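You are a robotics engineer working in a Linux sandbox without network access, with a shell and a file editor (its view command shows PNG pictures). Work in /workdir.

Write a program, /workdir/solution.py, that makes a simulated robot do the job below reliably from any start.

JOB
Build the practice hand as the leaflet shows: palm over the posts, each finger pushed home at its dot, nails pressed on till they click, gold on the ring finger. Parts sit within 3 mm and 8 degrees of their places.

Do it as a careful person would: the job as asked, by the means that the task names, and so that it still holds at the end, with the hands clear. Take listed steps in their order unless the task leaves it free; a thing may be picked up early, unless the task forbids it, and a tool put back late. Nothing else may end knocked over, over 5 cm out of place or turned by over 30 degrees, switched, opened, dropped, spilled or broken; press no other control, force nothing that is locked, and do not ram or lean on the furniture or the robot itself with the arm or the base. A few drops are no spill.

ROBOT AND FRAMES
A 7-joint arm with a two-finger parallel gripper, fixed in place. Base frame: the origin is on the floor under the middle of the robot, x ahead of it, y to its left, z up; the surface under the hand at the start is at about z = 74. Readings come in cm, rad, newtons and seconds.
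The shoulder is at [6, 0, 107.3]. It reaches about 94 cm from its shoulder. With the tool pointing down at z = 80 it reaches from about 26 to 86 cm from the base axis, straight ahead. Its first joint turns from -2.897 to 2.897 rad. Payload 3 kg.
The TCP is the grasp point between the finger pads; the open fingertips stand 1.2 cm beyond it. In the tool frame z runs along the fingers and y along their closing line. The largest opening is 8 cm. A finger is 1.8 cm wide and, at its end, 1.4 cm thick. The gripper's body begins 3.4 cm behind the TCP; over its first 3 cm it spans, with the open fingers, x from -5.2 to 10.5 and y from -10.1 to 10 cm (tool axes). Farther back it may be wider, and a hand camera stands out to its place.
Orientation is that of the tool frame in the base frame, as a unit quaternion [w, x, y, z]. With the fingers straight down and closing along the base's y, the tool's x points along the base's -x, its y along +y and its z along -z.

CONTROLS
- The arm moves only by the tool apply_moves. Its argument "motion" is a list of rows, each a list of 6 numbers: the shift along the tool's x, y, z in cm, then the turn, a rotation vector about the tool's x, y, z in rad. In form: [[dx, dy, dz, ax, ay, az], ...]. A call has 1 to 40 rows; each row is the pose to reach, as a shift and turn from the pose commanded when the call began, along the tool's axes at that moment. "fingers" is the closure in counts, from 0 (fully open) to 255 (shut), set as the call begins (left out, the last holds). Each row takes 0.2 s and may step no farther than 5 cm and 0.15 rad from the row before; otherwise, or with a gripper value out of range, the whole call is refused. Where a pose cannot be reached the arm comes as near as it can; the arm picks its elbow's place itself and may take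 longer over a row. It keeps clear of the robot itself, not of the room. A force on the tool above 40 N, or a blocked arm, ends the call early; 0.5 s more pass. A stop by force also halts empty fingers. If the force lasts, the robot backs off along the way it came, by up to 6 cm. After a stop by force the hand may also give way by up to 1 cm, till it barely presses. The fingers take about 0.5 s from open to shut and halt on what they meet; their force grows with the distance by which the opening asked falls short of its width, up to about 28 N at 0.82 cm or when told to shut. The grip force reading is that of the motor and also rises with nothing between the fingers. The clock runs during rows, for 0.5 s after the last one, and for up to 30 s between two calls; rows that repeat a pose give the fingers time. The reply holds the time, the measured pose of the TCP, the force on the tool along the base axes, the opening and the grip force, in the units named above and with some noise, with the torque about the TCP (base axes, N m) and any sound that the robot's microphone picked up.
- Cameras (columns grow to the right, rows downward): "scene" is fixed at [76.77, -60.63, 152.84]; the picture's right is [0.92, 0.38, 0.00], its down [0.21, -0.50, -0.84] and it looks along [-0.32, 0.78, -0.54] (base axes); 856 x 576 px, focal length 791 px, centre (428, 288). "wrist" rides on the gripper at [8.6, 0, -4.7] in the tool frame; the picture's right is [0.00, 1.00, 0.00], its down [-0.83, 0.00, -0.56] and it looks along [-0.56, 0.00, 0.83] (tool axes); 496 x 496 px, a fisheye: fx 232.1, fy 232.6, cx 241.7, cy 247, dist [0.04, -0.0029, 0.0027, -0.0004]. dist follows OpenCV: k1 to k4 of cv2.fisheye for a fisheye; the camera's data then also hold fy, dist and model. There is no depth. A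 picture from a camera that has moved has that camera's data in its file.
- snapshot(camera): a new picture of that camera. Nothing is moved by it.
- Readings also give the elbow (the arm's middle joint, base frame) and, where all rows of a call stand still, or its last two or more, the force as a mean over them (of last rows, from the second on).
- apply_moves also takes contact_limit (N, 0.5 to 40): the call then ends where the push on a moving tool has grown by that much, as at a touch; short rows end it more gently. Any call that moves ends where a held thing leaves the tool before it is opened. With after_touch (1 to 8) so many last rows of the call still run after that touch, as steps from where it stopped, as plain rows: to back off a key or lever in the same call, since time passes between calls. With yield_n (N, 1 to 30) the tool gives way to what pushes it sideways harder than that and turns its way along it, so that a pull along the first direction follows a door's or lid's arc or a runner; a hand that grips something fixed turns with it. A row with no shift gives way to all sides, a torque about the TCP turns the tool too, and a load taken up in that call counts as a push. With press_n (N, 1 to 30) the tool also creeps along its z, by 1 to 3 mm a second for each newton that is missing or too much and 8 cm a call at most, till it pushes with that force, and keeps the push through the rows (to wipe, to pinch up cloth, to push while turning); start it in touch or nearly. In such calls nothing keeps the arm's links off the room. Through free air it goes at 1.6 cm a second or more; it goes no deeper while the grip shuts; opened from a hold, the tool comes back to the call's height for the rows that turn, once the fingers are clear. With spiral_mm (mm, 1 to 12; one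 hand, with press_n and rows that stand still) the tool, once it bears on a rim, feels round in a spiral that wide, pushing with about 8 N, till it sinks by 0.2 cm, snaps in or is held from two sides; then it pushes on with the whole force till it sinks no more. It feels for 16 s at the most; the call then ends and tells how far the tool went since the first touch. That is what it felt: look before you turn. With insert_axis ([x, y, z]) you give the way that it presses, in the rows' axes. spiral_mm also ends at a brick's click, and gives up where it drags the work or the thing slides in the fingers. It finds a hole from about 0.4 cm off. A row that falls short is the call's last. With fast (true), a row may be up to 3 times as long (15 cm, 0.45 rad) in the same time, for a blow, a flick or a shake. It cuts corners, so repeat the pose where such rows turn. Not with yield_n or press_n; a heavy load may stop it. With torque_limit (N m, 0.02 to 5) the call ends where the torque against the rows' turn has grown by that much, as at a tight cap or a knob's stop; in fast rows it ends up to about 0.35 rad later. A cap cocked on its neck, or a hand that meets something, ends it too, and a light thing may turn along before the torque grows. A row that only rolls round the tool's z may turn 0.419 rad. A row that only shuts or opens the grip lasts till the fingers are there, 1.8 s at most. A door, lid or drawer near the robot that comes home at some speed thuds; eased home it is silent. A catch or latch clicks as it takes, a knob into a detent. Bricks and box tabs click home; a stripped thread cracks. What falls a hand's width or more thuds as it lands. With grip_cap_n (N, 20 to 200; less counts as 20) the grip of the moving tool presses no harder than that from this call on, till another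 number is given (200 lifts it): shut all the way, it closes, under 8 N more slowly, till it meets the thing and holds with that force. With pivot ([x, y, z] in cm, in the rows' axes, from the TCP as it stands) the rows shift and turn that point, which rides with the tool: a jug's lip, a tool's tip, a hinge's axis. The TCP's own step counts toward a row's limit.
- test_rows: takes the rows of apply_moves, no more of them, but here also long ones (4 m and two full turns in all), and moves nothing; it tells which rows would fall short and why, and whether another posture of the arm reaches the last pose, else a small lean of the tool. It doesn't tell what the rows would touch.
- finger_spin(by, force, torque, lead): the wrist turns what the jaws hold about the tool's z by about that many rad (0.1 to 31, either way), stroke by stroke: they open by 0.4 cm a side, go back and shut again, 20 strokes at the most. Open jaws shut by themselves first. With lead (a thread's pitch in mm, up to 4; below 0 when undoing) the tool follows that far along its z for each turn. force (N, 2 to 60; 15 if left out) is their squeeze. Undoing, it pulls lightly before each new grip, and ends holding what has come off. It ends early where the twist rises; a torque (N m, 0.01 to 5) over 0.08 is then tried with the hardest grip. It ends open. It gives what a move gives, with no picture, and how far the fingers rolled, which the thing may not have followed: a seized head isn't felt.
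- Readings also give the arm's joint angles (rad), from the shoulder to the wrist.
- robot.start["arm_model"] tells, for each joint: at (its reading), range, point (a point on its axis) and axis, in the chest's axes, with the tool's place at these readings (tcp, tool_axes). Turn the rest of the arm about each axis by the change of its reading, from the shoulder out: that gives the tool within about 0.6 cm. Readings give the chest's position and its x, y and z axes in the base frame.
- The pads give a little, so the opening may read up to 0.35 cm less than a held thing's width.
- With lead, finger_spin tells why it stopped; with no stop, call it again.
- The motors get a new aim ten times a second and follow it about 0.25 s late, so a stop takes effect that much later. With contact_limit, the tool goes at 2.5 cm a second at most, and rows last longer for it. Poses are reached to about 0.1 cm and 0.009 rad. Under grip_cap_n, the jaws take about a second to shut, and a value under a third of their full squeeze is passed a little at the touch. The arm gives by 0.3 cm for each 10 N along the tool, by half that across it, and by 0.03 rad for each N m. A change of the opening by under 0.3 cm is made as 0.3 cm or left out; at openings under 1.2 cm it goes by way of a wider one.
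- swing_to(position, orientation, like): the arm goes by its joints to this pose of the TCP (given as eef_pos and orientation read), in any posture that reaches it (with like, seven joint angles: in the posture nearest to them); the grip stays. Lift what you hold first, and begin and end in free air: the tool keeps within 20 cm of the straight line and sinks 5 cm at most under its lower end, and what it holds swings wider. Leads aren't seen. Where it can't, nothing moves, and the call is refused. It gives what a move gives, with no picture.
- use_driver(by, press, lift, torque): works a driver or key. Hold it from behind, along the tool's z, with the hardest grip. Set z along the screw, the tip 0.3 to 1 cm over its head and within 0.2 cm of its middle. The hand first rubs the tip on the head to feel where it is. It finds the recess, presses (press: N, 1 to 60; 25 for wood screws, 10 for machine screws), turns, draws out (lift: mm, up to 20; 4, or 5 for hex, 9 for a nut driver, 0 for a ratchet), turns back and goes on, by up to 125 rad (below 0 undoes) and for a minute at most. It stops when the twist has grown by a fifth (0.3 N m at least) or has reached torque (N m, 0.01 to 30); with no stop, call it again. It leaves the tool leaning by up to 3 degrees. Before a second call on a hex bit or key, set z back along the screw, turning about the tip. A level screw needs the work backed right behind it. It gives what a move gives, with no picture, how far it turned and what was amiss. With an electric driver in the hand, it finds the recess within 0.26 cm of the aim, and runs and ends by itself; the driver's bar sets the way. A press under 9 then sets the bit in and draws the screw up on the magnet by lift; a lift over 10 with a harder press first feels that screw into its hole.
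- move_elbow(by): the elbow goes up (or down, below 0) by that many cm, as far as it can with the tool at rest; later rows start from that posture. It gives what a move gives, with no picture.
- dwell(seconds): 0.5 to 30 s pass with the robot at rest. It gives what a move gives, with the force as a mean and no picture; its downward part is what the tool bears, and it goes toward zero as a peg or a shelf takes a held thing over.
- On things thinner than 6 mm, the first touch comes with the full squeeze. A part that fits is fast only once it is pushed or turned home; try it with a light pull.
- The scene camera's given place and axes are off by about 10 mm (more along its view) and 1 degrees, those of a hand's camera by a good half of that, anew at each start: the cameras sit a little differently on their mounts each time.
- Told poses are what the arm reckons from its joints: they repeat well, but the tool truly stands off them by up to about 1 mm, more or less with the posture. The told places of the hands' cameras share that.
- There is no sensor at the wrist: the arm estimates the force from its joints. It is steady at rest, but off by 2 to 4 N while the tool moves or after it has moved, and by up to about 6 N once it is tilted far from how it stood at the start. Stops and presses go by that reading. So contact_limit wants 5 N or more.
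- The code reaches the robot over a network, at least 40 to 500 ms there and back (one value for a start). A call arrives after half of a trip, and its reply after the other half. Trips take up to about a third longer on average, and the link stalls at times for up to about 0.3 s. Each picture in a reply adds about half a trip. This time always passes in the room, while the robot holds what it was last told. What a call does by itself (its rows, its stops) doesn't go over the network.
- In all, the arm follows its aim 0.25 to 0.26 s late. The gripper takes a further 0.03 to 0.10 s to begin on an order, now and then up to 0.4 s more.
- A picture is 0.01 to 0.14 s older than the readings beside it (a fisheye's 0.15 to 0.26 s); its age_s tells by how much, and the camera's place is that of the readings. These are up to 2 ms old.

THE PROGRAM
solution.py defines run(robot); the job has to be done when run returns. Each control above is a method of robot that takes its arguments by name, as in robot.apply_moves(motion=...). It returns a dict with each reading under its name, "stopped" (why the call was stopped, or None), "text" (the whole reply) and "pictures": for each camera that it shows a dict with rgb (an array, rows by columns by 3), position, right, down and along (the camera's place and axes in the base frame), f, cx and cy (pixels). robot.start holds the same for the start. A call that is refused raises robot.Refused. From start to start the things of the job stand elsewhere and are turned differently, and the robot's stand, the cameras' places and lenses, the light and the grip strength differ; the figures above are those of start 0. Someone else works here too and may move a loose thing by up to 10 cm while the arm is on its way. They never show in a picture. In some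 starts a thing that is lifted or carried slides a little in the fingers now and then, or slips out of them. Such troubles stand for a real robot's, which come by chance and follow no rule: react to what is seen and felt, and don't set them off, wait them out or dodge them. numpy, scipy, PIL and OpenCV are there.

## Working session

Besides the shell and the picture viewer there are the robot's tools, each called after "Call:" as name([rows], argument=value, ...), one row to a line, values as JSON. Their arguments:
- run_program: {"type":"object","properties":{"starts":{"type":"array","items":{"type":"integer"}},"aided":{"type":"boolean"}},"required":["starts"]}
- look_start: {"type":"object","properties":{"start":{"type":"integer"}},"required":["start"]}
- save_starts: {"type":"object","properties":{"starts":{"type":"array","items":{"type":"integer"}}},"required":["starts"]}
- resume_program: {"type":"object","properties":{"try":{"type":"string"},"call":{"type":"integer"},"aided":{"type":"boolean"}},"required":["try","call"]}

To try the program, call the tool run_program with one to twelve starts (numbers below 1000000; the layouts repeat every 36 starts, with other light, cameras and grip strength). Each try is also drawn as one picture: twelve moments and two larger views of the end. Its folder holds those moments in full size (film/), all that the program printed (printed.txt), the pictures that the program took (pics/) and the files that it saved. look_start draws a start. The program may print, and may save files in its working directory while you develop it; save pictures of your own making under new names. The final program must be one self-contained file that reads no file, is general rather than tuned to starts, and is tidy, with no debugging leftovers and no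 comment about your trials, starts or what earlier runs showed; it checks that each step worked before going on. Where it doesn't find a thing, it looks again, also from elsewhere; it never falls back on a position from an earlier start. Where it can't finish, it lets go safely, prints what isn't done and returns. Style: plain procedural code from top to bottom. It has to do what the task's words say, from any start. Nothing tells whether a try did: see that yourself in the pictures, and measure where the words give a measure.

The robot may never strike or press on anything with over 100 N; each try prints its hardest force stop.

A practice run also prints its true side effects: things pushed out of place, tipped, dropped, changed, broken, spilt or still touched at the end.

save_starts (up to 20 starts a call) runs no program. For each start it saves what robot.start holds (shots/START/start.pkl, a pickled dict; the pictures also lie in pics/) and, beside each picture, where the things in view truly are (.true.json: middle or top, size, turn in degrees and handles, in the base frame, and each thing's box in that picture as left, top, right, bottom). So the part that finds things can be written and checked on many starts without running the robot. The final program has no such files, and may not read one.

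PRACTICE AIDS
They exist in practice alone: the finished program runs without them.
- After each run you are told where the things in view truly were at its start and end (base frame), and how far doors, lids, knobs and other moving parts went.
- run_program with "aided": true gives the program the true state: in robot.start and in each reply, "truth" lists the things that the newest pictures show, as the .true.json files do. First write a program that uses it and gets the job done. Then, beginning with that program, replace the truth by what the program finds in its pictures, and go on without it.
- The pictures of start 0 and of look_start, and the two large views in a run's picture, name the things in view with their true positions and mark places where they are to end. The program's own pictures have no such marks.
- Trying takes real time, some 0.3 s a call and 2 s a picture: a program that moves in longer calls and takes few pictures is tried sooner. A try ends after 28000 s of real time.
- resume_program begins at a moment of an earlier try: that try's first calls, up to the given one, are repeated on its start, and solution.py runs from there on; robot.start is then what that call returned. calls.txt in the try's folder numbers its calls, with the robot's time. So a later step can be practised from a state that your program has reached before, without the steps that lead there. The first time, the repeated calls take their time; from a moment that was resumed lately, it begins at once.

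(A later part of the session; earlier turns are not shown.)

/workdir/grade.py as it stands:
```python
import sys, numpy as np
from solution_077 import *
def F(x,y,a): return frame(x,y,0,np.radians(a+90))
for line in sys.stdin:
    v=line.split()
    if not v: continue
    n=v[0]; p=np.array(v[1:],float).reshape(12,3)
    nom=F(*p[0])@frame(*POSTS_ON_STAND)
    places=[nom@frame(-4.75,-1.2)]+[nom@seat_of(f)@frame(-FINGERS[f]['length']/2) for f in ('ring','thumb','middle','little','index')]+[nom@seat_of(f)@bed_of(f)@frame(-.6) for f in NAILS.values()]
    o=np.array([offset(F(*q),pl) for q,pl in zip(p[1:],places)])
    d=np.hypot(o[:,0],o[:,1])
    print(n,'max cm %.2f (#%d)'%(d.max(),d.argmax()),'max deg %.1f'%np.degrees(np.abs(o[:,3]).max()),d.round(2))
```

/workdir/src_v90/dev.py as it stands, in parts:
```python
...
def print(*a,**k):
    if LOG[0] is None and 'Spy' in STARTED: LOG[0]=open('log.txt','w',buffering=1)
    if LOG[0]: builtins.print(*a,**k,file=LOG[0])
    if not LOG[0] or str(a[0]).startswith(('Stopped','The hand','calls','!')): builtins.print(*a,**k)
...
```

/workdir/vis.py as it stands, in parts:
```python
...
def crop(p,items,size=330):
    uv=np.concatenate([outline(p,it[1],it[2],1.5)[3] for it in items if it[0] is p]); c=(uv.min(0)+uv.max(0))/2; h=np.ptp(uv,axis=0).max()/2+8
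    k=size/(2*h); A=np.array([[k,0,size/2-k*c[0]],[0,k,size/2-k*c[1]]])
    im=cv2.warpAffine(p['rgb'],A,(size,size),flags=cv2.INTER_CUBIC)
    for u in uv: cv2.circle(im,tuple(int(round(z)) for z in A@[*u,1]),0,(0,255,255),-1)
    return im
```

Call:
run_program(starts=[216,217,218,219,220,221,222,223,224,225,226,227], aided=false)

```text
start 216: the program ran to its end; ended at 1304 s after 675 calls; force stops 0; side effects: none; picture: runs/091_start216/film.png
truly, at the start (base frame, cm): practice stand middle [35.7, 43.9, 76.2], turned -52.0 degrees; practice palm middle [51.4, 21.8, 75.9], turned 162.0 degrees; practice ring finger middle [11.5, 71.2, 75.4], turned -40.0 degrees; practice thumb middle [14.9, 68.1, 75.4], turned -47.0 degrees; practice middle finger middle [17.9, 65.3, 75.4], turned -43.0 degrees; practice little finger middle [21.0, 62.5, 75.4], turned -38.0 degrees; practice index finger middle [24.4, 59.4, 75.4], turned -45.0 degrees; practice nail middle [56.8, 10.0, 76.0], turned -32.0 degrees; practice nail middle [58.7, 13.1, 76.0], turned -32.0 degrees; practice nail middle [60.6, 16.1, 76.0], turned -32.0 degrees; practice nail middle [62.6, 19.2, 76.0], turned -32.0 degrees; practice nail middle [64.5, 22.2, 76.0], turned -32.0 degrees; finger board middle [17.9, 65.3, 74.3], turned -43.0 degrees
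truly, at the end (base frame, cm): practice stand middle [35.7, 44.0, 76.2], turned -52.0 degrees; practice palm middle [38.5, 46.0, 76.7], turned -52.0 degrees; practice ring finger middle [28.8, 42.3, 76.1], turned -60.0 degrees; practice thumb middle [39.7, 38.9, 76.1], turned 7.0 degrees; practice middle finger middle [30.3, 39.3, 76.1], turned -45.0 degrees; practice little finger middle [28.8, 45.8, 76.1], turned -76.0 degrees; practice index finger middle [33.2, 37.8, 76.1], turned -31.0 degrees; practice nail middle [40.0, 36.6, 76.6], turned 5.0 degrees; practice nail middle [31.6, 35.0, 76.6], turned -32.0 degrees; practice nail middle [27.6, 36.6, 76.6], turned -45.0 degrees; practice nail middle [25.8, 40.6, 76.6], turned -63.0 degrees; practice nail middle [26.2, 45.1, 76.6], turned -76.0 degrees; practice hand leaflet middle [53.3, 67.6, 87.3], turned -37.0 degrees; finger board middle [17.9, 65.3, 74.3], turned -43.0 degrees; palm board middle [54.8, 20.5, 75.0], turned -32.0 degrees
The hand is built.

start 217: the program ran to its end; ended at 2162 s after 1031 calls; force stops 1, the hardest at 48 N; side effects: none; picture: runs/091_start217/film.png
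truly, at the start (base frame, cm): practice stand middle [53.2, 45.1, 76.2], turned -53.0 degrees; practice palm middle [75.6, 27.8, 75.9], turned -48.0 degrees; practice ring finger middle [24.9, 69.7, 75.4], turned -31.0 degrees; practice thumb middle [28.7, 67.1, 75.4], turned -38.0 degrees; practice middle finger middle [32.2, 64.8, 75.4], turned -34.0 degrees; practice little finger middle [35.6, 62.5, 75.4], turned -29.0 degrees; practice index finger middle [41.7, 61.6, 75.4], turned -16.0 degrees; practice nail middle [76.6, 15.2, 76.0], turned -48.0 degrees; practice nail middle [79.3, 17.6, 76.0], turned -48.0 degrees; practice nail middle [81.9, 20.0, 76.0], turned -48.0 degrees; practice nail middle [84.6, 22.5, 76.0], turned -48.0 degrees; practice nail middle [87.3, 24.9, 76.0], turned -48.0 degrees
truly, at the end (base frame, cm): practice stand middle [58.3, 42.7, 76.2], turned -52.0 degrees; practice palm middle [61.0, 44.7, 76.7], turned -52.0 degrees; practice ring finger middle [51.3, 41.0, 76.1], turned -60.0 degrees; practice thumb middle [62.2, 37.5, 76.1], turned 5.0 degrees; practice middle finger middle [52.9, 38.0, 76.1], turned -44.0 degrees; practice little finger middle [51.2, 44.4, 76.1], turned -75.0 degrees; practice index finger middle [55.8, 36.4, 76.1], turned -29.0 degrees; practice nail middle [62.4, 35.2, 76.6], turned 6.0 degrees; practice nail middle [54.2, 33.6, 76.6], turned -30.0 degrees; practice nail middle [50.2, 35.3, 76.6], turned -45.0 degrees; practice nail middle [48.3, 39.2, 76.6], turned -60.0 degrees; practice nail middle [48.6, 43.7, 76.6], turned -75.0 degrees; practice hand leaflet middle [67.2, 71.8, 87.3], turned -49.0 degrees; palm board middle [78.1, 25.4, 75.0], turned -47.0 degrees; finger board middle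 [32.2, 64.8, 74.3], turned -34.0 degrees
Trying again: the arm did not get where it was sent (stopped in row 7: the held thing left the tool; the commanded pose is now the measured one)
Trying again: the arm did not get where it was sent (stopped in row 16: the held thing left the tool; the commanded pose is now the measured one)
Trying again: the nail has shifted in the jaws
The hand is built.

start 218: the program ran to its end; ended at 1176 s after 694 calls; force stops 1, the hardest at 40 N; side effects: none; picture: runs/091_start218/film.png
truly, at the start (base frame, cm): practice stand middle [76.2, -0.7, 76.2], turned -92.0 degrees; practice palm middle [80.4, -26.1, 75.9], turned -106.0 degrees; practice ring finger middle [76.4, 36.6, 75.4], turned -89.0 degrees; practice thumb middle [76.3, 32.1, 75.4], turned -96.0 degrees; practice middle finger middle [76.2, 27.9, 75.4], turned -92.0 degrees; practice little finger middle [76.1, 23.8, 75.4], turned -87.0 degrees; practice index finger middle [73.9, 19.9, 75.4], turned -98.0 degrees; practice nail middle [70.2, -33.5, 76.0], turned -106.0 degrees; practice nail middle [73.6, -34.5, 76.0], turned -106.0 degrees; practice nail middle [77.1, -35.5, 76.0], turned -106.0 degrees; practice nail middle [80.6, -36.5, 76.0], turned -106.0 degrees; practice nail middle [84.0, -37.5, 76.0], turned -106.0 degrees
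truly, at the end (base frame, cm): practice stand middle [71.0, 2.1, 76.2], turned -92.0 degrees; practice palm middle [74.5, 1.8, 76.7], turned -93.0 degrees; practice ring finger middle [64.7, 5.2, 76.1], turned -100.0 degrees; practice thumb middle [70.7, -4.4, 76.1], turned -35.0 degrees; practice middle finger middle [63.9, 2.0, 76.1], turned -85.0 degrees; practice little finger middle [66.8, 7.9, 76.1], turned -115.0 degrees; practice index finger middle [65.2, -1.1, 76.1], turned -70.0 degrees; practice nail middle [69.4, -6.3, 76.6], turned -33.0 degrees; practice nail middle [62.1, -2.1, 76.6], turned -72.0 degrees; practice nail middle [60.1, 1.7, 76.6], turned -86.0 degrees; practice nail middle [61.3, 5.8, 76.6], turned -103.0 degrees; practice nail middle [64.4, 9.0, 76.6], turned -116.0 degrees; finger board middle [76.2, 27.9, 74.3], turned -92.0 degrees; practice hand leaflet middle [105.3, -1.0, 87.3], turned -90.0 degrees; palm board middle [79.6, -28.8, 75.0], turned -106.0 degrees
Trying again: the nail has shifted in the jaws
The hand is built.

start 219: the program ran to its end; ended at 1145 s after 609 calls; force stops 0; side effects: none; picture: runs/091_start219/film.png
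truly, at the start (base frame, cm): practice stand middle [51.2, 44.2, 76.2], turned -45.0 degrees; practice palm middle [66.5, 25.2, 75.9], turned -176.0 degrees; practice ring finger middle [27.5, 73.7, 75.4], turned -43.0 degrees; practice thumb middle [30.7, 70.4, 75.4], turned -50.0 degrees; practice middle finger middle [33.5, 67.4, 75.4], turned -46.0 degrees; practice little finger middle [36.4, 64.4, 75.4], turned -41.0 degrees; practice index finger middle [39.4, 58.8, 75.4], turned 27.0 degrees; practice nail middle [68.3, 11.7, 76.0], turned -52.0 degrees; practice nail middle [71.2, 13.9, 76.0], turned -52.0 degrees; practice nail middle [74.0, 16.1, 76.0], turned -52.0 degrees; practice nail middle [76.8, 18.4, 76.0], turned -52.0 degrees; practice nail middle [79.7, 20.6, 76.0], turned -52.0 degrees
truly, at the end (base frame, cm): practice stand middle [51.3, 44.3, 76.2], turned -45.0 degrees; practice palm middle [53.7, 46.7, 76.7], turned -45.0 degrees; practice ring finger middle [44.6, 41.7, 76.1], turned -52.0 degrees; practice thumb middle [55.8, 39.8, 76.1], turned 14.0 degrees; practice middle finger middle [46.5, 39.0, 76.1], turned -37.0 degrees; practice little finger middle [44.1, 45.1, 76.1], turned -66.0 degrees; practice index finger middle [49.6, 37.9, 76.1], turned -22.0 degrees; practice nail middle [56.4, 37.5, 76.6], turned 14.0 degrees; practice nail middle [48.4, 34.9, 76.6], turned -26.0 degrees; practice nail middle [44.2, 36.0, 76.6], turned -37.0 degrees; practice nail middle [41.9, 39.6, 76.6], turned -55.0 degrees; practice nail middle [41.7, 44.0, 76.6], turned -68.0 degrees; practice hand leaflet middle [66.7, 68.6, 87.3], turned -50.0 degrees; finger board middle [33.5, 67.3, 74.3], turned -46.0 degrees; palm board middle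 [70.0, 22.2, 75.0], turned -52.0 degrees
The hand is built.

start 220: the program ran to its end; ended at 996 s after 558 calls; force stops 0; side effects: none; picture: runs/091_start220/film.png
truly, at the start (base frame, cm): practice stand middle [38.7, 37.1, 76.2], turned -45.0 degrees; practice palm middle [55.7, 17.6, 75.9], turned -32.0 degrees; practice ring finger middle [10.4, 62.6, 75.4], turned -32.0 degrees; practice thumb middle [14.1, 60.0, 75.4], turned -39.0 degrees; practice middle finger middle [17.5, 57.6, 75.4], turned -35.0 degrees; practice little finger middle [20.9, 55.3, 75.4], turned -30.0 degrees; practice index finger middle [27.0, 52.5, 75.4], turned 58.0 degrees; practice nail middle [60.1, 5.8, 76.0], turned -32.0 degrees; practice nail middle [62.0, 8.8, 76.0], turned -32.0 degrees; practice nail middle [63.9, 11.9, 76.0], turned -32.0 degrees; practice nail middle [65.8, 15.0, 76.0], turned -32.0 degrees; practice nail middle [67.7, 18.1, 76.0], turned -32.0 degrees; palm board middle [58.1, 16.1, 75.0], turned -32.0 degrees
truly, at the end (base frame, cm): practice stand middle [38.7, 37.1, 76.2], turned -45.0 degrees; practice palm middle [41.2, 39.4, 76.7], turned -45.0 degrees; practice ring finger middle [32.2, 34.5, 76.1], turned -52.0 degrees; practice thumb middle [43.3, 32.5, 76.1], turned 14.0 degrees; practice middle finger middle [34.0, 31.7, 76.1], turned -38.0 degrees; practice little finger middle [31.6, 37.9, 76.1], turned -68.0 degrees; practice index finger middle [37.1, 30.6, 76.1], turned -22.0 degrees; practice nail middle [43.8, 30.2, 76.6], turned 14.0 degrees; practice nail middle [35.9, 27.7, 76.6], turned -22.0 degrees; practice nail middle [31.7, 28.7, 76.6], turned -37.0 degrees; practice nail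 middle [29.4, 32.3, 76.6], turned -51.0 degrees; practice nail middle [29.1, 36.8, 76.6], turned -69.0 degrees; practice hand leaflet middle [58.2, 56.5, 87.3], turned -45.0 degrees; finger board middle [17.5, 57.6, 74.3], turned -35.0 degrees; palm board middle [58.0, 16.2, 75.0], turned -32.0 degrees
The hand is built.

start 221: the program ran to its end; ended at 1287 s after 652 calls; force stops 0; side effects: none; picture: runs/091_start221/film.png
truly, at the start (base frame, cm): practice stand middle [43.7, 58.3, 76.2], turned -47.0 degrees; practice palm middle [62.8, 40.8, 75.9], turned -67.0 degrees; practice ring finger middle [15.0, 81.2, 75.4], turned -44.0 degrees; practice thumb middle [18.1, 77.8, 75.4], turned -51.0 degrees; practice middle finger middle [20.9, 74.7, 75.4], turned -47.0 degrees; practice little finger middle [23.7, 71.7, 75.4], turned -42.0 degrees; practice index finger middle [26.8, 68.3, 75.4], turned -49.0 degrees; practice nail middle [59.5, 28.6, 76.0], turned -67.0 degrees; practice nail middle [62.8, 30.0, 76.0], turned -67.0 degrees; practice nail middle [66.2, 31.4, 76.0], turned -67.0 degrees; practice nail middle [69.5, 32.8, 76.0], turned -67.0 degrees; practice nail middle [72.8, 34.2, 76.0], turned -67.0 degrees; palm board middle [63.9, 38.3, 75.0], turned -67.0 degrees
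truly, at the end (base frame, cm): practice stand middle [43.8, 58.4, 76.2], turned -47.0 degrees; practice palm middle [46.4, 60.6, 76.7], turned -47.0 degrees; practice ring finger middle [37.1, 56.1, 76.1], turned -54.0 degrees; practice thumb middle [48.2, 53.7, 76.1], turned 10.0 degrees; practice middle finger middle [38.8, 53.3, 76.1], turned -41.0 degrees; practice little finger middle [36.7, 59.5, 76.1], turned -70.0 degrees; practice index finger middle [41.9, 52.1, 76.1], turned -25.0 degrees; practice nail middle [48.6, 51.3, 76.6], turned 9.0 degrees; practice nail middle [40.5, 49.2, 76.6], turned -26.0 degrees; practice nail middle [36.3, 50.4, 76.6], turned -41.0 degrees; practice nail middle [34.3, 54.1, 76.6], turned -57.0 degrees; practice nail middle [34.2, 58.6, 76.6], turned -72.0 degrees; practice hand leaflet middle [66.1, 75.5, 87.3], turned -40.0 degrees; finger board middle [20.9, 74.7, 74.3], turned -47.0 degrees; palm board middle [64.0, 38.2, 75.0], turned -68.0 degrees
The hand is built.

start 222: the program ran to its end; ended at 994 s after 556 calls; force stops 0; side effects: none; picture: runs/091_start222/film.png
truly, at the start (base frame, cm): practice stand middle [38.9, 39.7, 76.2], turned -40.0 degrees; practice palm middle [59.8, 23.6, 75.9], turned -40.0 degrees; practice ring finger middle [15.4, 67.9, 75.4], turned -42.0 degrees; practice thumb middle [18.6, 64.7, 75.4], turned -49.0 degrees; practice middle finger middle [21.6, 61.7, 75.4], turned -45.0 degrees; practice little finger middle [24.5, 58.8, 75.4], turned -40.0 degrees; practice index finger middle [27.8, 55.6, 75.4], turned -47.0 degrees; practice nail middle [62.4, 11.3, 76.0], turned -40.0 degrees; practice nail middle [64.7, 14.0, 76.0], turned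 -40.0 degrees; practice nail middle [67.1, 16.8, 76.0], turned -40.0 degrees; practice nail middle [69.4, 19.5, 76.0], turned -40.0 degrees; practice nail middle [71.7, 22.3, 76.0], turned -40.0 degrees; finger board middle [21.6, 61.7, 74.3], turned -45.0 degrees
truly, at the end (base frame, cm): practice stand middle [38.9, 39.8, 76.2], turned -40.0 degrees; practice palm middle [41.1, 42.3, 76.7], turned -39.0 degrees; practice ring finger middle [32.6, 36.6, 76.1], turned -47.0 degrees; practice thumb middle [43.8, 35.7, 76.1], turned 20.0 degrees; practice middle finger middle [34.6, 34.1, 76.1], turned -33.0 degrees; practice little finger middle [31.6, 39.9, 76.1], turned -62.0 degrees; practice index finger middle [37.9, 33.3, 76.1], turned -17.0 degrees; practice nail middle [44.6, 33.5, 76.6], turned 19.0 degrees; practice nail middle [36.9, 30.2, 76.6], turned -18.0 degrees; practice nail middle [32.6, 30.8, 76.6], turned -33.0 degrees; practice nail middle [30.1, 34.2, 76.6], turned -49.0 degrees; practice nail middle [29.3, 38.6, 76.6], turned -62.0 degrees; finger board middle [21.6, 61.7, 74.3], turned -45.0 degrees; practice hand leaflet middle [58.0, 63.3, 87.3], turned -57.0 degrees; palm board middle [61.9, 21.8, 75.0], turned -40.0 degrees
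The hand is built.

start 223: the program ran to its end; ended at 1088 s after 604 calls; force stops 0; side effects: none; picture: runs/091_start223/film.png
truly, at the start (base frame, cm): practice stand middle [45.5, 43.7, 76.2], turned -43.0 degrees; practice palm middle [64.4, 27.3, 75.9], turned -47.0 degrees; practice ring finger middle [23.9, 75.8, 75.4], turned -49.0 degrees; practice thumb middle [26.8, 72.2, 75.4], turned -56.0 degrees; practice middle finger middle [29.3, 68.9, 75.4], turned -52.0 degrees; practice little finger middle [31.8, 65.6, 75.4], turned -47.0 degrees; practice index finger middle [34.7, 62.0, 75.4], turned -54.0 degrees; practice nail middle [65.5, 14.8, 76.0], turned -47.0 degrees; practice nail middle [68.1, 17.2, 76.0], turned -47.0 degrees; practice nail middle [70.8, 19.7, 76.0], turned -47.0 degrees; practice nail middle [73.4, 22.1, 76.0], turned -47.0 degrees; practice nail middle [76.1, 24.6, 76.0], turned -47.0 degrees
truly, at the end (base frame, cm): practice stand middle [45.6, 43.8, 76.2], turned -43.0 degrees; practice palm middle [47.9, 46.3, 76.7], turned -43.0 degrees; practice ring finger middle [39.0, 40.9, 76.1], turned -50.0 degrees; practice thumb middle [50.3, 39.5, 76.1], turned 16.0 degrees; practice middle finger middle [41.1, 38.2, 76.1], turned -35.0 degrees; practice little finger middle [38.5, 44.3, 76.1], turned -64.0 degrees; practice index finger middle [44.2, 37.3, 76.1], turned -19.0 degrees; practice nail middle [51.0, 37.2, 76.6], turned 13.0 degrees; practice nail middle [43.1, 34.3, 76.6], turned -20.0 degrees; practice nail middle [38.9, 35.1, 76.6], turned -35.0 degrees; practice nail middle [36.4, 38.7, 76.6], turned -51.0 degrees; practice nail middle [36.0, 43.2, 76.6], turned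 -67.0 degrees; practice hand leaflet middle [62.2, 70.9, 87.3], turned -51.0 degrees; finger board middle [29.3, 68.9, 74.3], turned -52.0 degrees; palm board middle [66.3, 25.3, 75.0], turned -47.0 degrees
Trying again: the arm did not get where it was sent (stopped in row 4: the held thing left the tool; the commanded pose is now the measured one)
The hand is built.

start 224: the program ran to its end; ended at 1047 s after 587 calls; force stops 0; side effects: none; picture: runs/091_start224/film.png
truly, at the start (base frame, cm): practice stand middle [40.8, 45.5, 76.2], turned -45.0 degrees; practice palm middle [60.6, 29.7, 75.9], turned -44.0 degrees; practice ring finger middle [11.8, 73.6, 75.4], turned -12.0 degrees; practice thumb middle [16.2, 72.4, 75.4], turned -19.0 degrees; practice middle finger middle [20.3, 71.3, 75.4], turned -15.0 degrees; practice little finger middle [24.2, 70.2, 75.4], turned -10.0 degrees; practice index finger middle [35.0, 62.4, 74.8], turned 127.0 degrees; practice nail middle [62.2, 17.3, 76.0], turned -44.0 degrees; practice nail middle [64.8, 19.8, 76.0], turned -44.0 degrees; practice nail middle [67.3, 22.4, 76.0], turned -44.0 degrees; practice nail middle [69.8, 25.0, 76.0], turned -44.0 degrees; practice nail middle [72.3, 27.5, 76.0], turned -44.0 degrees; finger board middle [20.2, 71.3, 74.3], turned -15.0 degrees
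truly, at the end (base frame, cm): practice stand middle [40.8, 45.6, 76.2], turned -45.0 degrees; practice palm middle [43.3, 47.9, 76.7], turned -45.0 degrees; practice ring finger middle [34.2, 43.0, 76.1], turned -52.0 degrees; practice thumb middle [45.4, 41.0, 76.1], turned 14.0 degrees; practice middle finger middle [36.1, 40.2, 76.1], turned -37.0 degrees; practice little finger middle [33.7, 46.3, 76.1], turned -68.0 degrees; practice index finger middle [39.2, 39.1, 76.1], turned -22.0 degrees; practice nail middle [45.9, 38.6, 76.6], turned 12.0 degrees; practice nail middle [38.0, 36.1, 76.6], turned -25.0 degrees; practice nail middle [33.8, 37.2, 76.6], turned -38.0 degrees; practice nail middle [31.5, 40.8, 76.6], turned -54.0 degrees; practice nail middle [31.2, 45.3, 76.6], turned -67.0 degrees; practice hand leaflet middle [61.6, 65.0, 87.3], turned -39.0 degrees; palm board middle [62.5, 27.8, 75.0], turned -44.0 degrees; finger board middle [20.2, 71.3, 74.3], turned -15.0 degrees
The hand is built.

start 225: the program ran to its end; ended at 1128 s after 595 calls; force stops 0; side effects: none; picture: runs/091_start225/film.png
truly, at the start (base frame, cm): practice stand middle [56.5, 46.8, 76.2], turned -43.0 degrees; practice palm middle [73.0, 28.5, 75.9], turned -45.0 degrees; practice ring finger middle [26.8, 71.2, 75.4], turned -39.0 degrees; practice thumb middle [30.2, 68.2, 75.4], turned -46.0 degrees; practice middle finger middle [33.4, 65.4, 75.4], turned -42.0 degrees; practice little finger middle [36.4, 62.7, 75.4], turned -37.0 degrees; practice index finger middle [39.9, 59.7, 75.4], turned -44.0 degrees; practice nail middle [74.6, 16.0, 76.0], turned -45.0 degrees; practice nail middle [77.1, 18.6, 76.0], turned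 -45.0 degrees; practice nail middle [79.7, 21.1, 76.0], turned -45.0 degrees; practice nail middle [82.2, 23.6, 76.0], turned -45.0 degrees; practice nail middle [84.7, 26.2, 76.0], turned -45.0 degrees; finger board middle [33.3, 65.4, 74.3], turned -42.0 degrees
truly, at the end (base frame, cm): practice stand middle [56.5, 46.8, 76.2], turned -43.0 degrees; practice palm middle [58.9, 49.3, 76.7], turned -43.0 degrees; practice ring finger middle [50.0, 44.1, 76.1], turned -50.0 degrees; practice thumb middle [61.2, 42.5, 76.1], turned 16.0 degrees; practice middle finger middle [51.9, 41.3, 76.1], turned -34.0 degrees; practice little finger middle [49.4, 47.4, 76.1], turned -64.0 degrees; practice index finger middle [55.1, 40.3, 76.1], turned -20.0 degrees; practice nail middle [61.8, 40.3, 76.6], turned 15.0 degrees; practice nail middle [54.0, 37.3, 76.6], turned -20.0 degrees; practice nail middle [49.7, 38.2, 76.6], turned -36.0 degrees; practice nail middle [47.3, 41.9, 76.6], turned -51.0 degrees; practice nail middle [47.0, 46.3, 76.6], turned -67.0 degrees; practice hand leaflet middle [69.5, 72.3, 87.3], turned -49.0 degrees; finger board middle [33.3, 65.4, 74.3], turned -42.0 degrees; palm board middle [75.0, 26.6, 75.0], turned -45.0 degrees
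The hand is built.

start 226: the program ran to its end; ended at 1075 s after 610 calls; force stops 0; side effects: none; picture: runs/091_start226/film.png
truly, at the start (base frame, cm): practice stand middle [40.3, 43.1, 76.2], turned -46.0 degrees; practice palm middle [57.4, 27.7, 75.9], turned -43.0 degrees; practice ring finger middle [14.5, 73.5, 75.4], turned -43.0 degrees; practice thumb middle [17.7, 70.2, 75.4], turned -50.0 degrees; practice middle finger middle [20.7, 67.2, 75.4], turned -46.0 degrees; practice little finger middle [23.5, 64.3, 75.4], turned -41.0 degrees; practice index finger middle [26.8, 61.0, 75.4], turned -48.0 degrees; practice nail middle [59.4, 15.3, 76.0], turned -43.0 degrees; practice nail middle [61.9, 17.9, 76.0], turned -43.0 degrees; practice nail middle [64.3, 20.5, 76.0], turned -43.0 degrees; practice nail middle [66.8, 23.2, 76.0], turned -43.0 degrees; practice nail middle [69.2, 25.8, 76.0], turned -43.0 degrees; finger board middle [20.6, 67.2, 74.3], turned -46.0 degrees
truly, at the end (base frame, cm): practice stand middle [40.3, 43.2, 76.2], turned -46.0 degrees; practice palm middle [42.8, 45.6, 76.7], turned -46.0 degrees; practice ring finger middle [33.8, 40.8, 76.1], turned -53.0 degrees; practice thumb middle [44.8, 38.6, 76.1], turned 12.0 degrees; practice middle finger middle [35.5, 37.9, 76.1], turned -38.0 degrees; practice little finger middle [33.2, 44.2, 76.1], turned -68.0 degrees; practice index finger middle [38.6, 36.8, 76.1], turned -23.0 degrees; practice nail middle [45.3, 36.3, 76.6], turned 10.0 degrees; practice nail middle [37.3, 33.8, 76.6], turned -24.0 degrees; practice nail middle [33.2, 34.9, 76.6], turned -38.0 degrees; practice nail middle [31.0, 38.7, 76.6], turned -54.0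 degrees; practice nail middle [30.8, 43.2, 76.6], turned -69.0 degrees; practice hand leaflet middle [59.5, 67.0, 87.3], turned -53.0 degrees; palm board middle [59.4, 25.8, 75.0], turned -43.0 degrees; finger board middle [20.6, 67.2, 74.3], turned -46.0 degrees
The hand is built.

start 227: the program ran to its end; ended at 1107 s after 600 calls; force stops 0; side effects: none; picture: runs/091_start227/film.png
truly, at the start (base frame, cm): practice stand middle [44.2, 51.3, 76.2], turned -45.0 degrees; practice palm middle [62.0, 35.1, 75.9], turned 148.0 degrees; practice ring finger middle [21.5, 82.2, 75.4], turned -44.0 degrees; practice thumb middle [24.7, 78.9, 75.4], turned -51.0 degrees; practice middle finger middle [27.5, 75.8, 75.4], turned -47.0 degrees; practice little finger middle [30.3, 72.8, 75.4], turned -42.0 degrees; practice index finger middle [34.8, 66.0, 75.3], turned -21.0 degrees; practice nail middle [62.6, 21.4, 76.0], turned -52.0 degrees; practice nail middle [65.4, 23.6, 76.0], turned -52.0 degrees; practice nail middle [68.3, 25.8, 76.0], turned -52.0 degrees; practice nail middle [71.1, 28.0, 76.0], turned -52.0 degrees; practice nail middle [74.0, 30.1, 76.0], turned -52.0 degrees
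truly, at the end (base frame, cm): practice stand middle [44.2, 51.3, 76.2], turned -45.0 degrees; practice palm middle [46.6, 53.7, 76.7], turned -44.0 degrees; practice ring finger middle [37.6, 48.7, 76.1], turned -52.0 degrees; practice thumb middle [48.8, 46.8, 76.1], turned 15.0 degrees; practice middle finger middle [39.4, 45.9, 76.1], turned -38.0 degrees; practice little finger middle [37.0, 52.1, 76.1], turned -68.0 degrees; practice index finger middle [42.6, 44.9, 76.1], turned -23.0 degrees; practice nail middle [49.4, 44.6, 76.6], turned 14.0 degrees; practice nail middle [41.3, 41.9, 76.6], turned -23.0 degrees; practice nail middle [37.1, 42.9, 76.6], turned -40.0 degrees; practice nail middle [34.9, 46.6, 76.6], turned -53.0 degrees; practice nail middle [34.5, 51.1, 76.6], turned -69.0 degrees; practice hand leaflet middle [58.4, 72.5, 87.3], turned -45.0 degrees; finger board middle [27.5, 75.8, 74.3], turned -47.0 degrees; palm board middle [64.2, 32.0, 75.0], turned -53.0 degrees
Trying again: the index finger is not where it was
The hand is built.
```

```bash
cd /workdir && cat > g091.txt <<'E'
216 35.7 44.0 -52 38.5 46.0 -52 28.8 42.3 -60 39.7 38.9 7 30.3 39.3 -45 28.8 45.8 -76 33.2 37.8 -31 40.0 36.6 5 31.6 35.0 -32 27.6 36.6 -45 25.8 40.6 -63 26.2 45.1 -76
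217 58.3 42.7 -52 61.0 44.7 -52 51.3 41.0 -60 62.2 37.5 5 52.9 38.0 -44 51.2 44.4 -75 55.8 36.4 -29 62.4 35.2 6 54.2 33.6 -30 50.2 35.3 -45 48.3 39.2 -60 48.6 43.7 -75
218 71.0 2.1 -92 74.5 1.8 -93 64.7 5.2 -100 70.7 -4.4 -35 63.9 2.0 -85 66.8 7.9 -115 65.2 -1.1 -70 69.4 -6.3 -33 62.1 -2.1 -72 60.1 1.7 -86 61.3 5.8 -103 64.4 9.0 -116
219 51.3 44.3 -45 53.7 46.7 -45 44.6 41.7 -52 55.8 39.8 14 46.5 39.0 -37 44.1 45.1 -66 49.6 37.9 -22 56.4 37.5 14 48.4 34.9 -26 44.2 36.0 -37 41.9 39.6 -55 41.7 44.0 -68
220 38.7 37.1 -45 41.2 39.4 -45 32.2 34.5 -52 43.3 32.5 14 34.0 31.7 -38 31.6 37.9 -68 37.1 30.6 -22 43.8 30.2 14 35.9 27.7 -22 31.7 28.7 -37 29.4 32.3 -51 29.1 36.8 -69
221 43.8 58.4 -47 46.4 60.6 -47 37.1 56.1 -54 48.2 53.7 10 38.8 53.3 -41 36.7 59.5 -70 41.9 52.1 -25 48.6 51.3 9 40.5 49.2 -26 36.3 50.4 -41 34.3 54.1 -57 34.2 58.6 -72
222 38.9 39.8 -40 41.1 42.3 -39 32.6 36.6 -47 43.8 35.7 20 34.6 34.1 -33 31.6 39.9 -62 37.9 33.3 -17 44.6 33.5 19 36.9 30.2 -18 32.6 30.8 -33 30.1 34.2 -49 29.3 38.6 -62
223 45.6 43.8 -43 47.9 46.3 -43 39.0 40.9 -50 50.3 39.5 16 41.1 38.2 -35 38.5 44.3 -64 44.2 37.3 -19 51.0 37.2 13 43.1 34.3 -20 38.9 35.1 -35 36.4 38.7 -51 36.0 43.2 -67
224 40.8 45.6 -45 43.3 47.9 -45 34.2 43.0 -52 45.4 41.0 14 36.1 40.2 -37 33.7 46.3 -68 39.2 39.1 -22 45.9 38.6 12 38.0 36.1 -25 33.8 37.2 -38 31.5 40.8 -54 31.2 45.3 -67
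225 56.5 46.8 -43 58.9 49.3 -43 50.0 44.1 -50 61.2 42.5 16 51.9 41.3 -34 49.4 47.4 -64 55.1 40.3 -20 61.8 40.3 15 54.0 37.3 -20 49.7 38.2 -36 47.3 41.9 -51 47.0 46.3 -67
226 40.3 43.2 -46 42.8 45.6 -46 33.8 40.8 -53 44.8 38.6 12 35.5 37.9 -38 33.2 44.2 -68 38.6 36.8 -23 45.3 36.3 10 37.3 33.8 -24 33.2 34.9 -38 31.0 38.7 -54 30.8 43.2 -69
227 44.2 51.3 -45 46.6 53.7 -44 37.6 48.7 -52 48.8 46.8 15 39.4 45.9 -38 37.0 52.1 -68 42.6 44.9 -23 49.4 44.6 14 41.3 41.9 -23 37.1 42.9 -40 34.9 46.6 -53 34.5 51.1 -69
E
python3 grade.py < g091.txt; grep -n "^NAILS" solution.py
python3 - <<'E'
from PIL import Image, ImageDraw
for run,rng in (('090',range(204,216)),('091',range(216,228))):
    W=Image.new('RGB',(4*375,3*375))
    for i,n in enumerate(rng):
        im=Image.open(f'runs/{run}_start{n}/film.png').convert('RGB')
        c=im.crop((760,650,1010,900)).resize((375,375),Image.LANCZOS)
        ImageDraw.Draw(c).text((4,4),str(n),fill=(255,0,0))
        W.paste(c,((i%4)*375,(i//4)*375))
    W.save(f'ends_{run}.png')
print(im.size)
E
grep -n -i "force\b\|stopped" runs/091_start217/calls.txt | head -30; grep -n -i "stopped" runs/091_start218/calls.txt | head -30; head -5 runs/091_start217/calls.txt
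```

```text
216 max cm 0.18 (#4) max deg 3.5 [0.16 0.04 0.07 0.02 0.18 0.09 0.02 0.09 0.06 0.1  0.17]
217 max cm 0.20 (#6) max deg 2.5 [0.07 0.1  0.17 0.02 0.08 0.15 0.2  0.14 0.06 0.09 0.09]
218 max cm 0.22 (#0) max deg 3.5 [0.22 0.11 0.13 0.08 0.11 0.02 0.12 0.13 0.14 0.14 0.14]
219 max cm 0.12 (#10) max deg 3.5 [0.05 0.07 0.06 0.05 0.03 0.07 0.06 0.03 0.08 0.02 0.12]
220 max cm 0.16 (#9) max deg 1.5 [0.13 0.15 0.09 0.09 0.07 0.09 0.08 0.08 0.11 0.16 0.12]
221 max cm 0.17 (#8) max deg 3.5 [0.15 0.04 0.02 0.08 0.06 0.07 0.14 0.15 0.17 0.08 0.09]
222 max cm 0.20 (#9) max deg 1.5 [0.06 0.12 0.03 0.04 0.11 0.08 0.06 0.06 0.06 0.2  0.16]
223 max cm 0.13 (#8) max deg 3.5 [0.06 0.12 0.06 0.13 0.11 0.03 0.05 0.05 0.13 0.1  0.08]
224 max cm 0.18 (#6) max deg 2.5 [0.13 0.06 0.09 0.09 0.13 0.09 0.18 0.11 0.11 0.16 0.12]
225 max cm 0.17 (#6) max deg 2.0 [0.12 0.11 0.06 0.02 0.11 0.03 0.17 0.05 0.03 0.11 0.16]
226 max cm 0.19 (#1) max deg 3.5 [0.12 0.19 0.03 0.08 0.09 0.05 0.03 0.06 0.16 0.19 0.17]
227 max cm 0.14 (#6) max deg 2.5 [0.05 0.06 0.05 0.06 0.03 0.05 0.14 0.03 0.02 0.11 0.04]
44:NAILS = {'red nail 1': 'thumb', 'red nail 2': 'index', 'red nail 3': 'middle', 'gold nail': 'ring', 'red nail 4': 'little'}
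(1280, 1000)
1 2.5 s apply_moves
2 2.9 s snapshot
3 5.0 s apply_moves
4 5.3 s snapshot
5 10.3 s apply_moves
```

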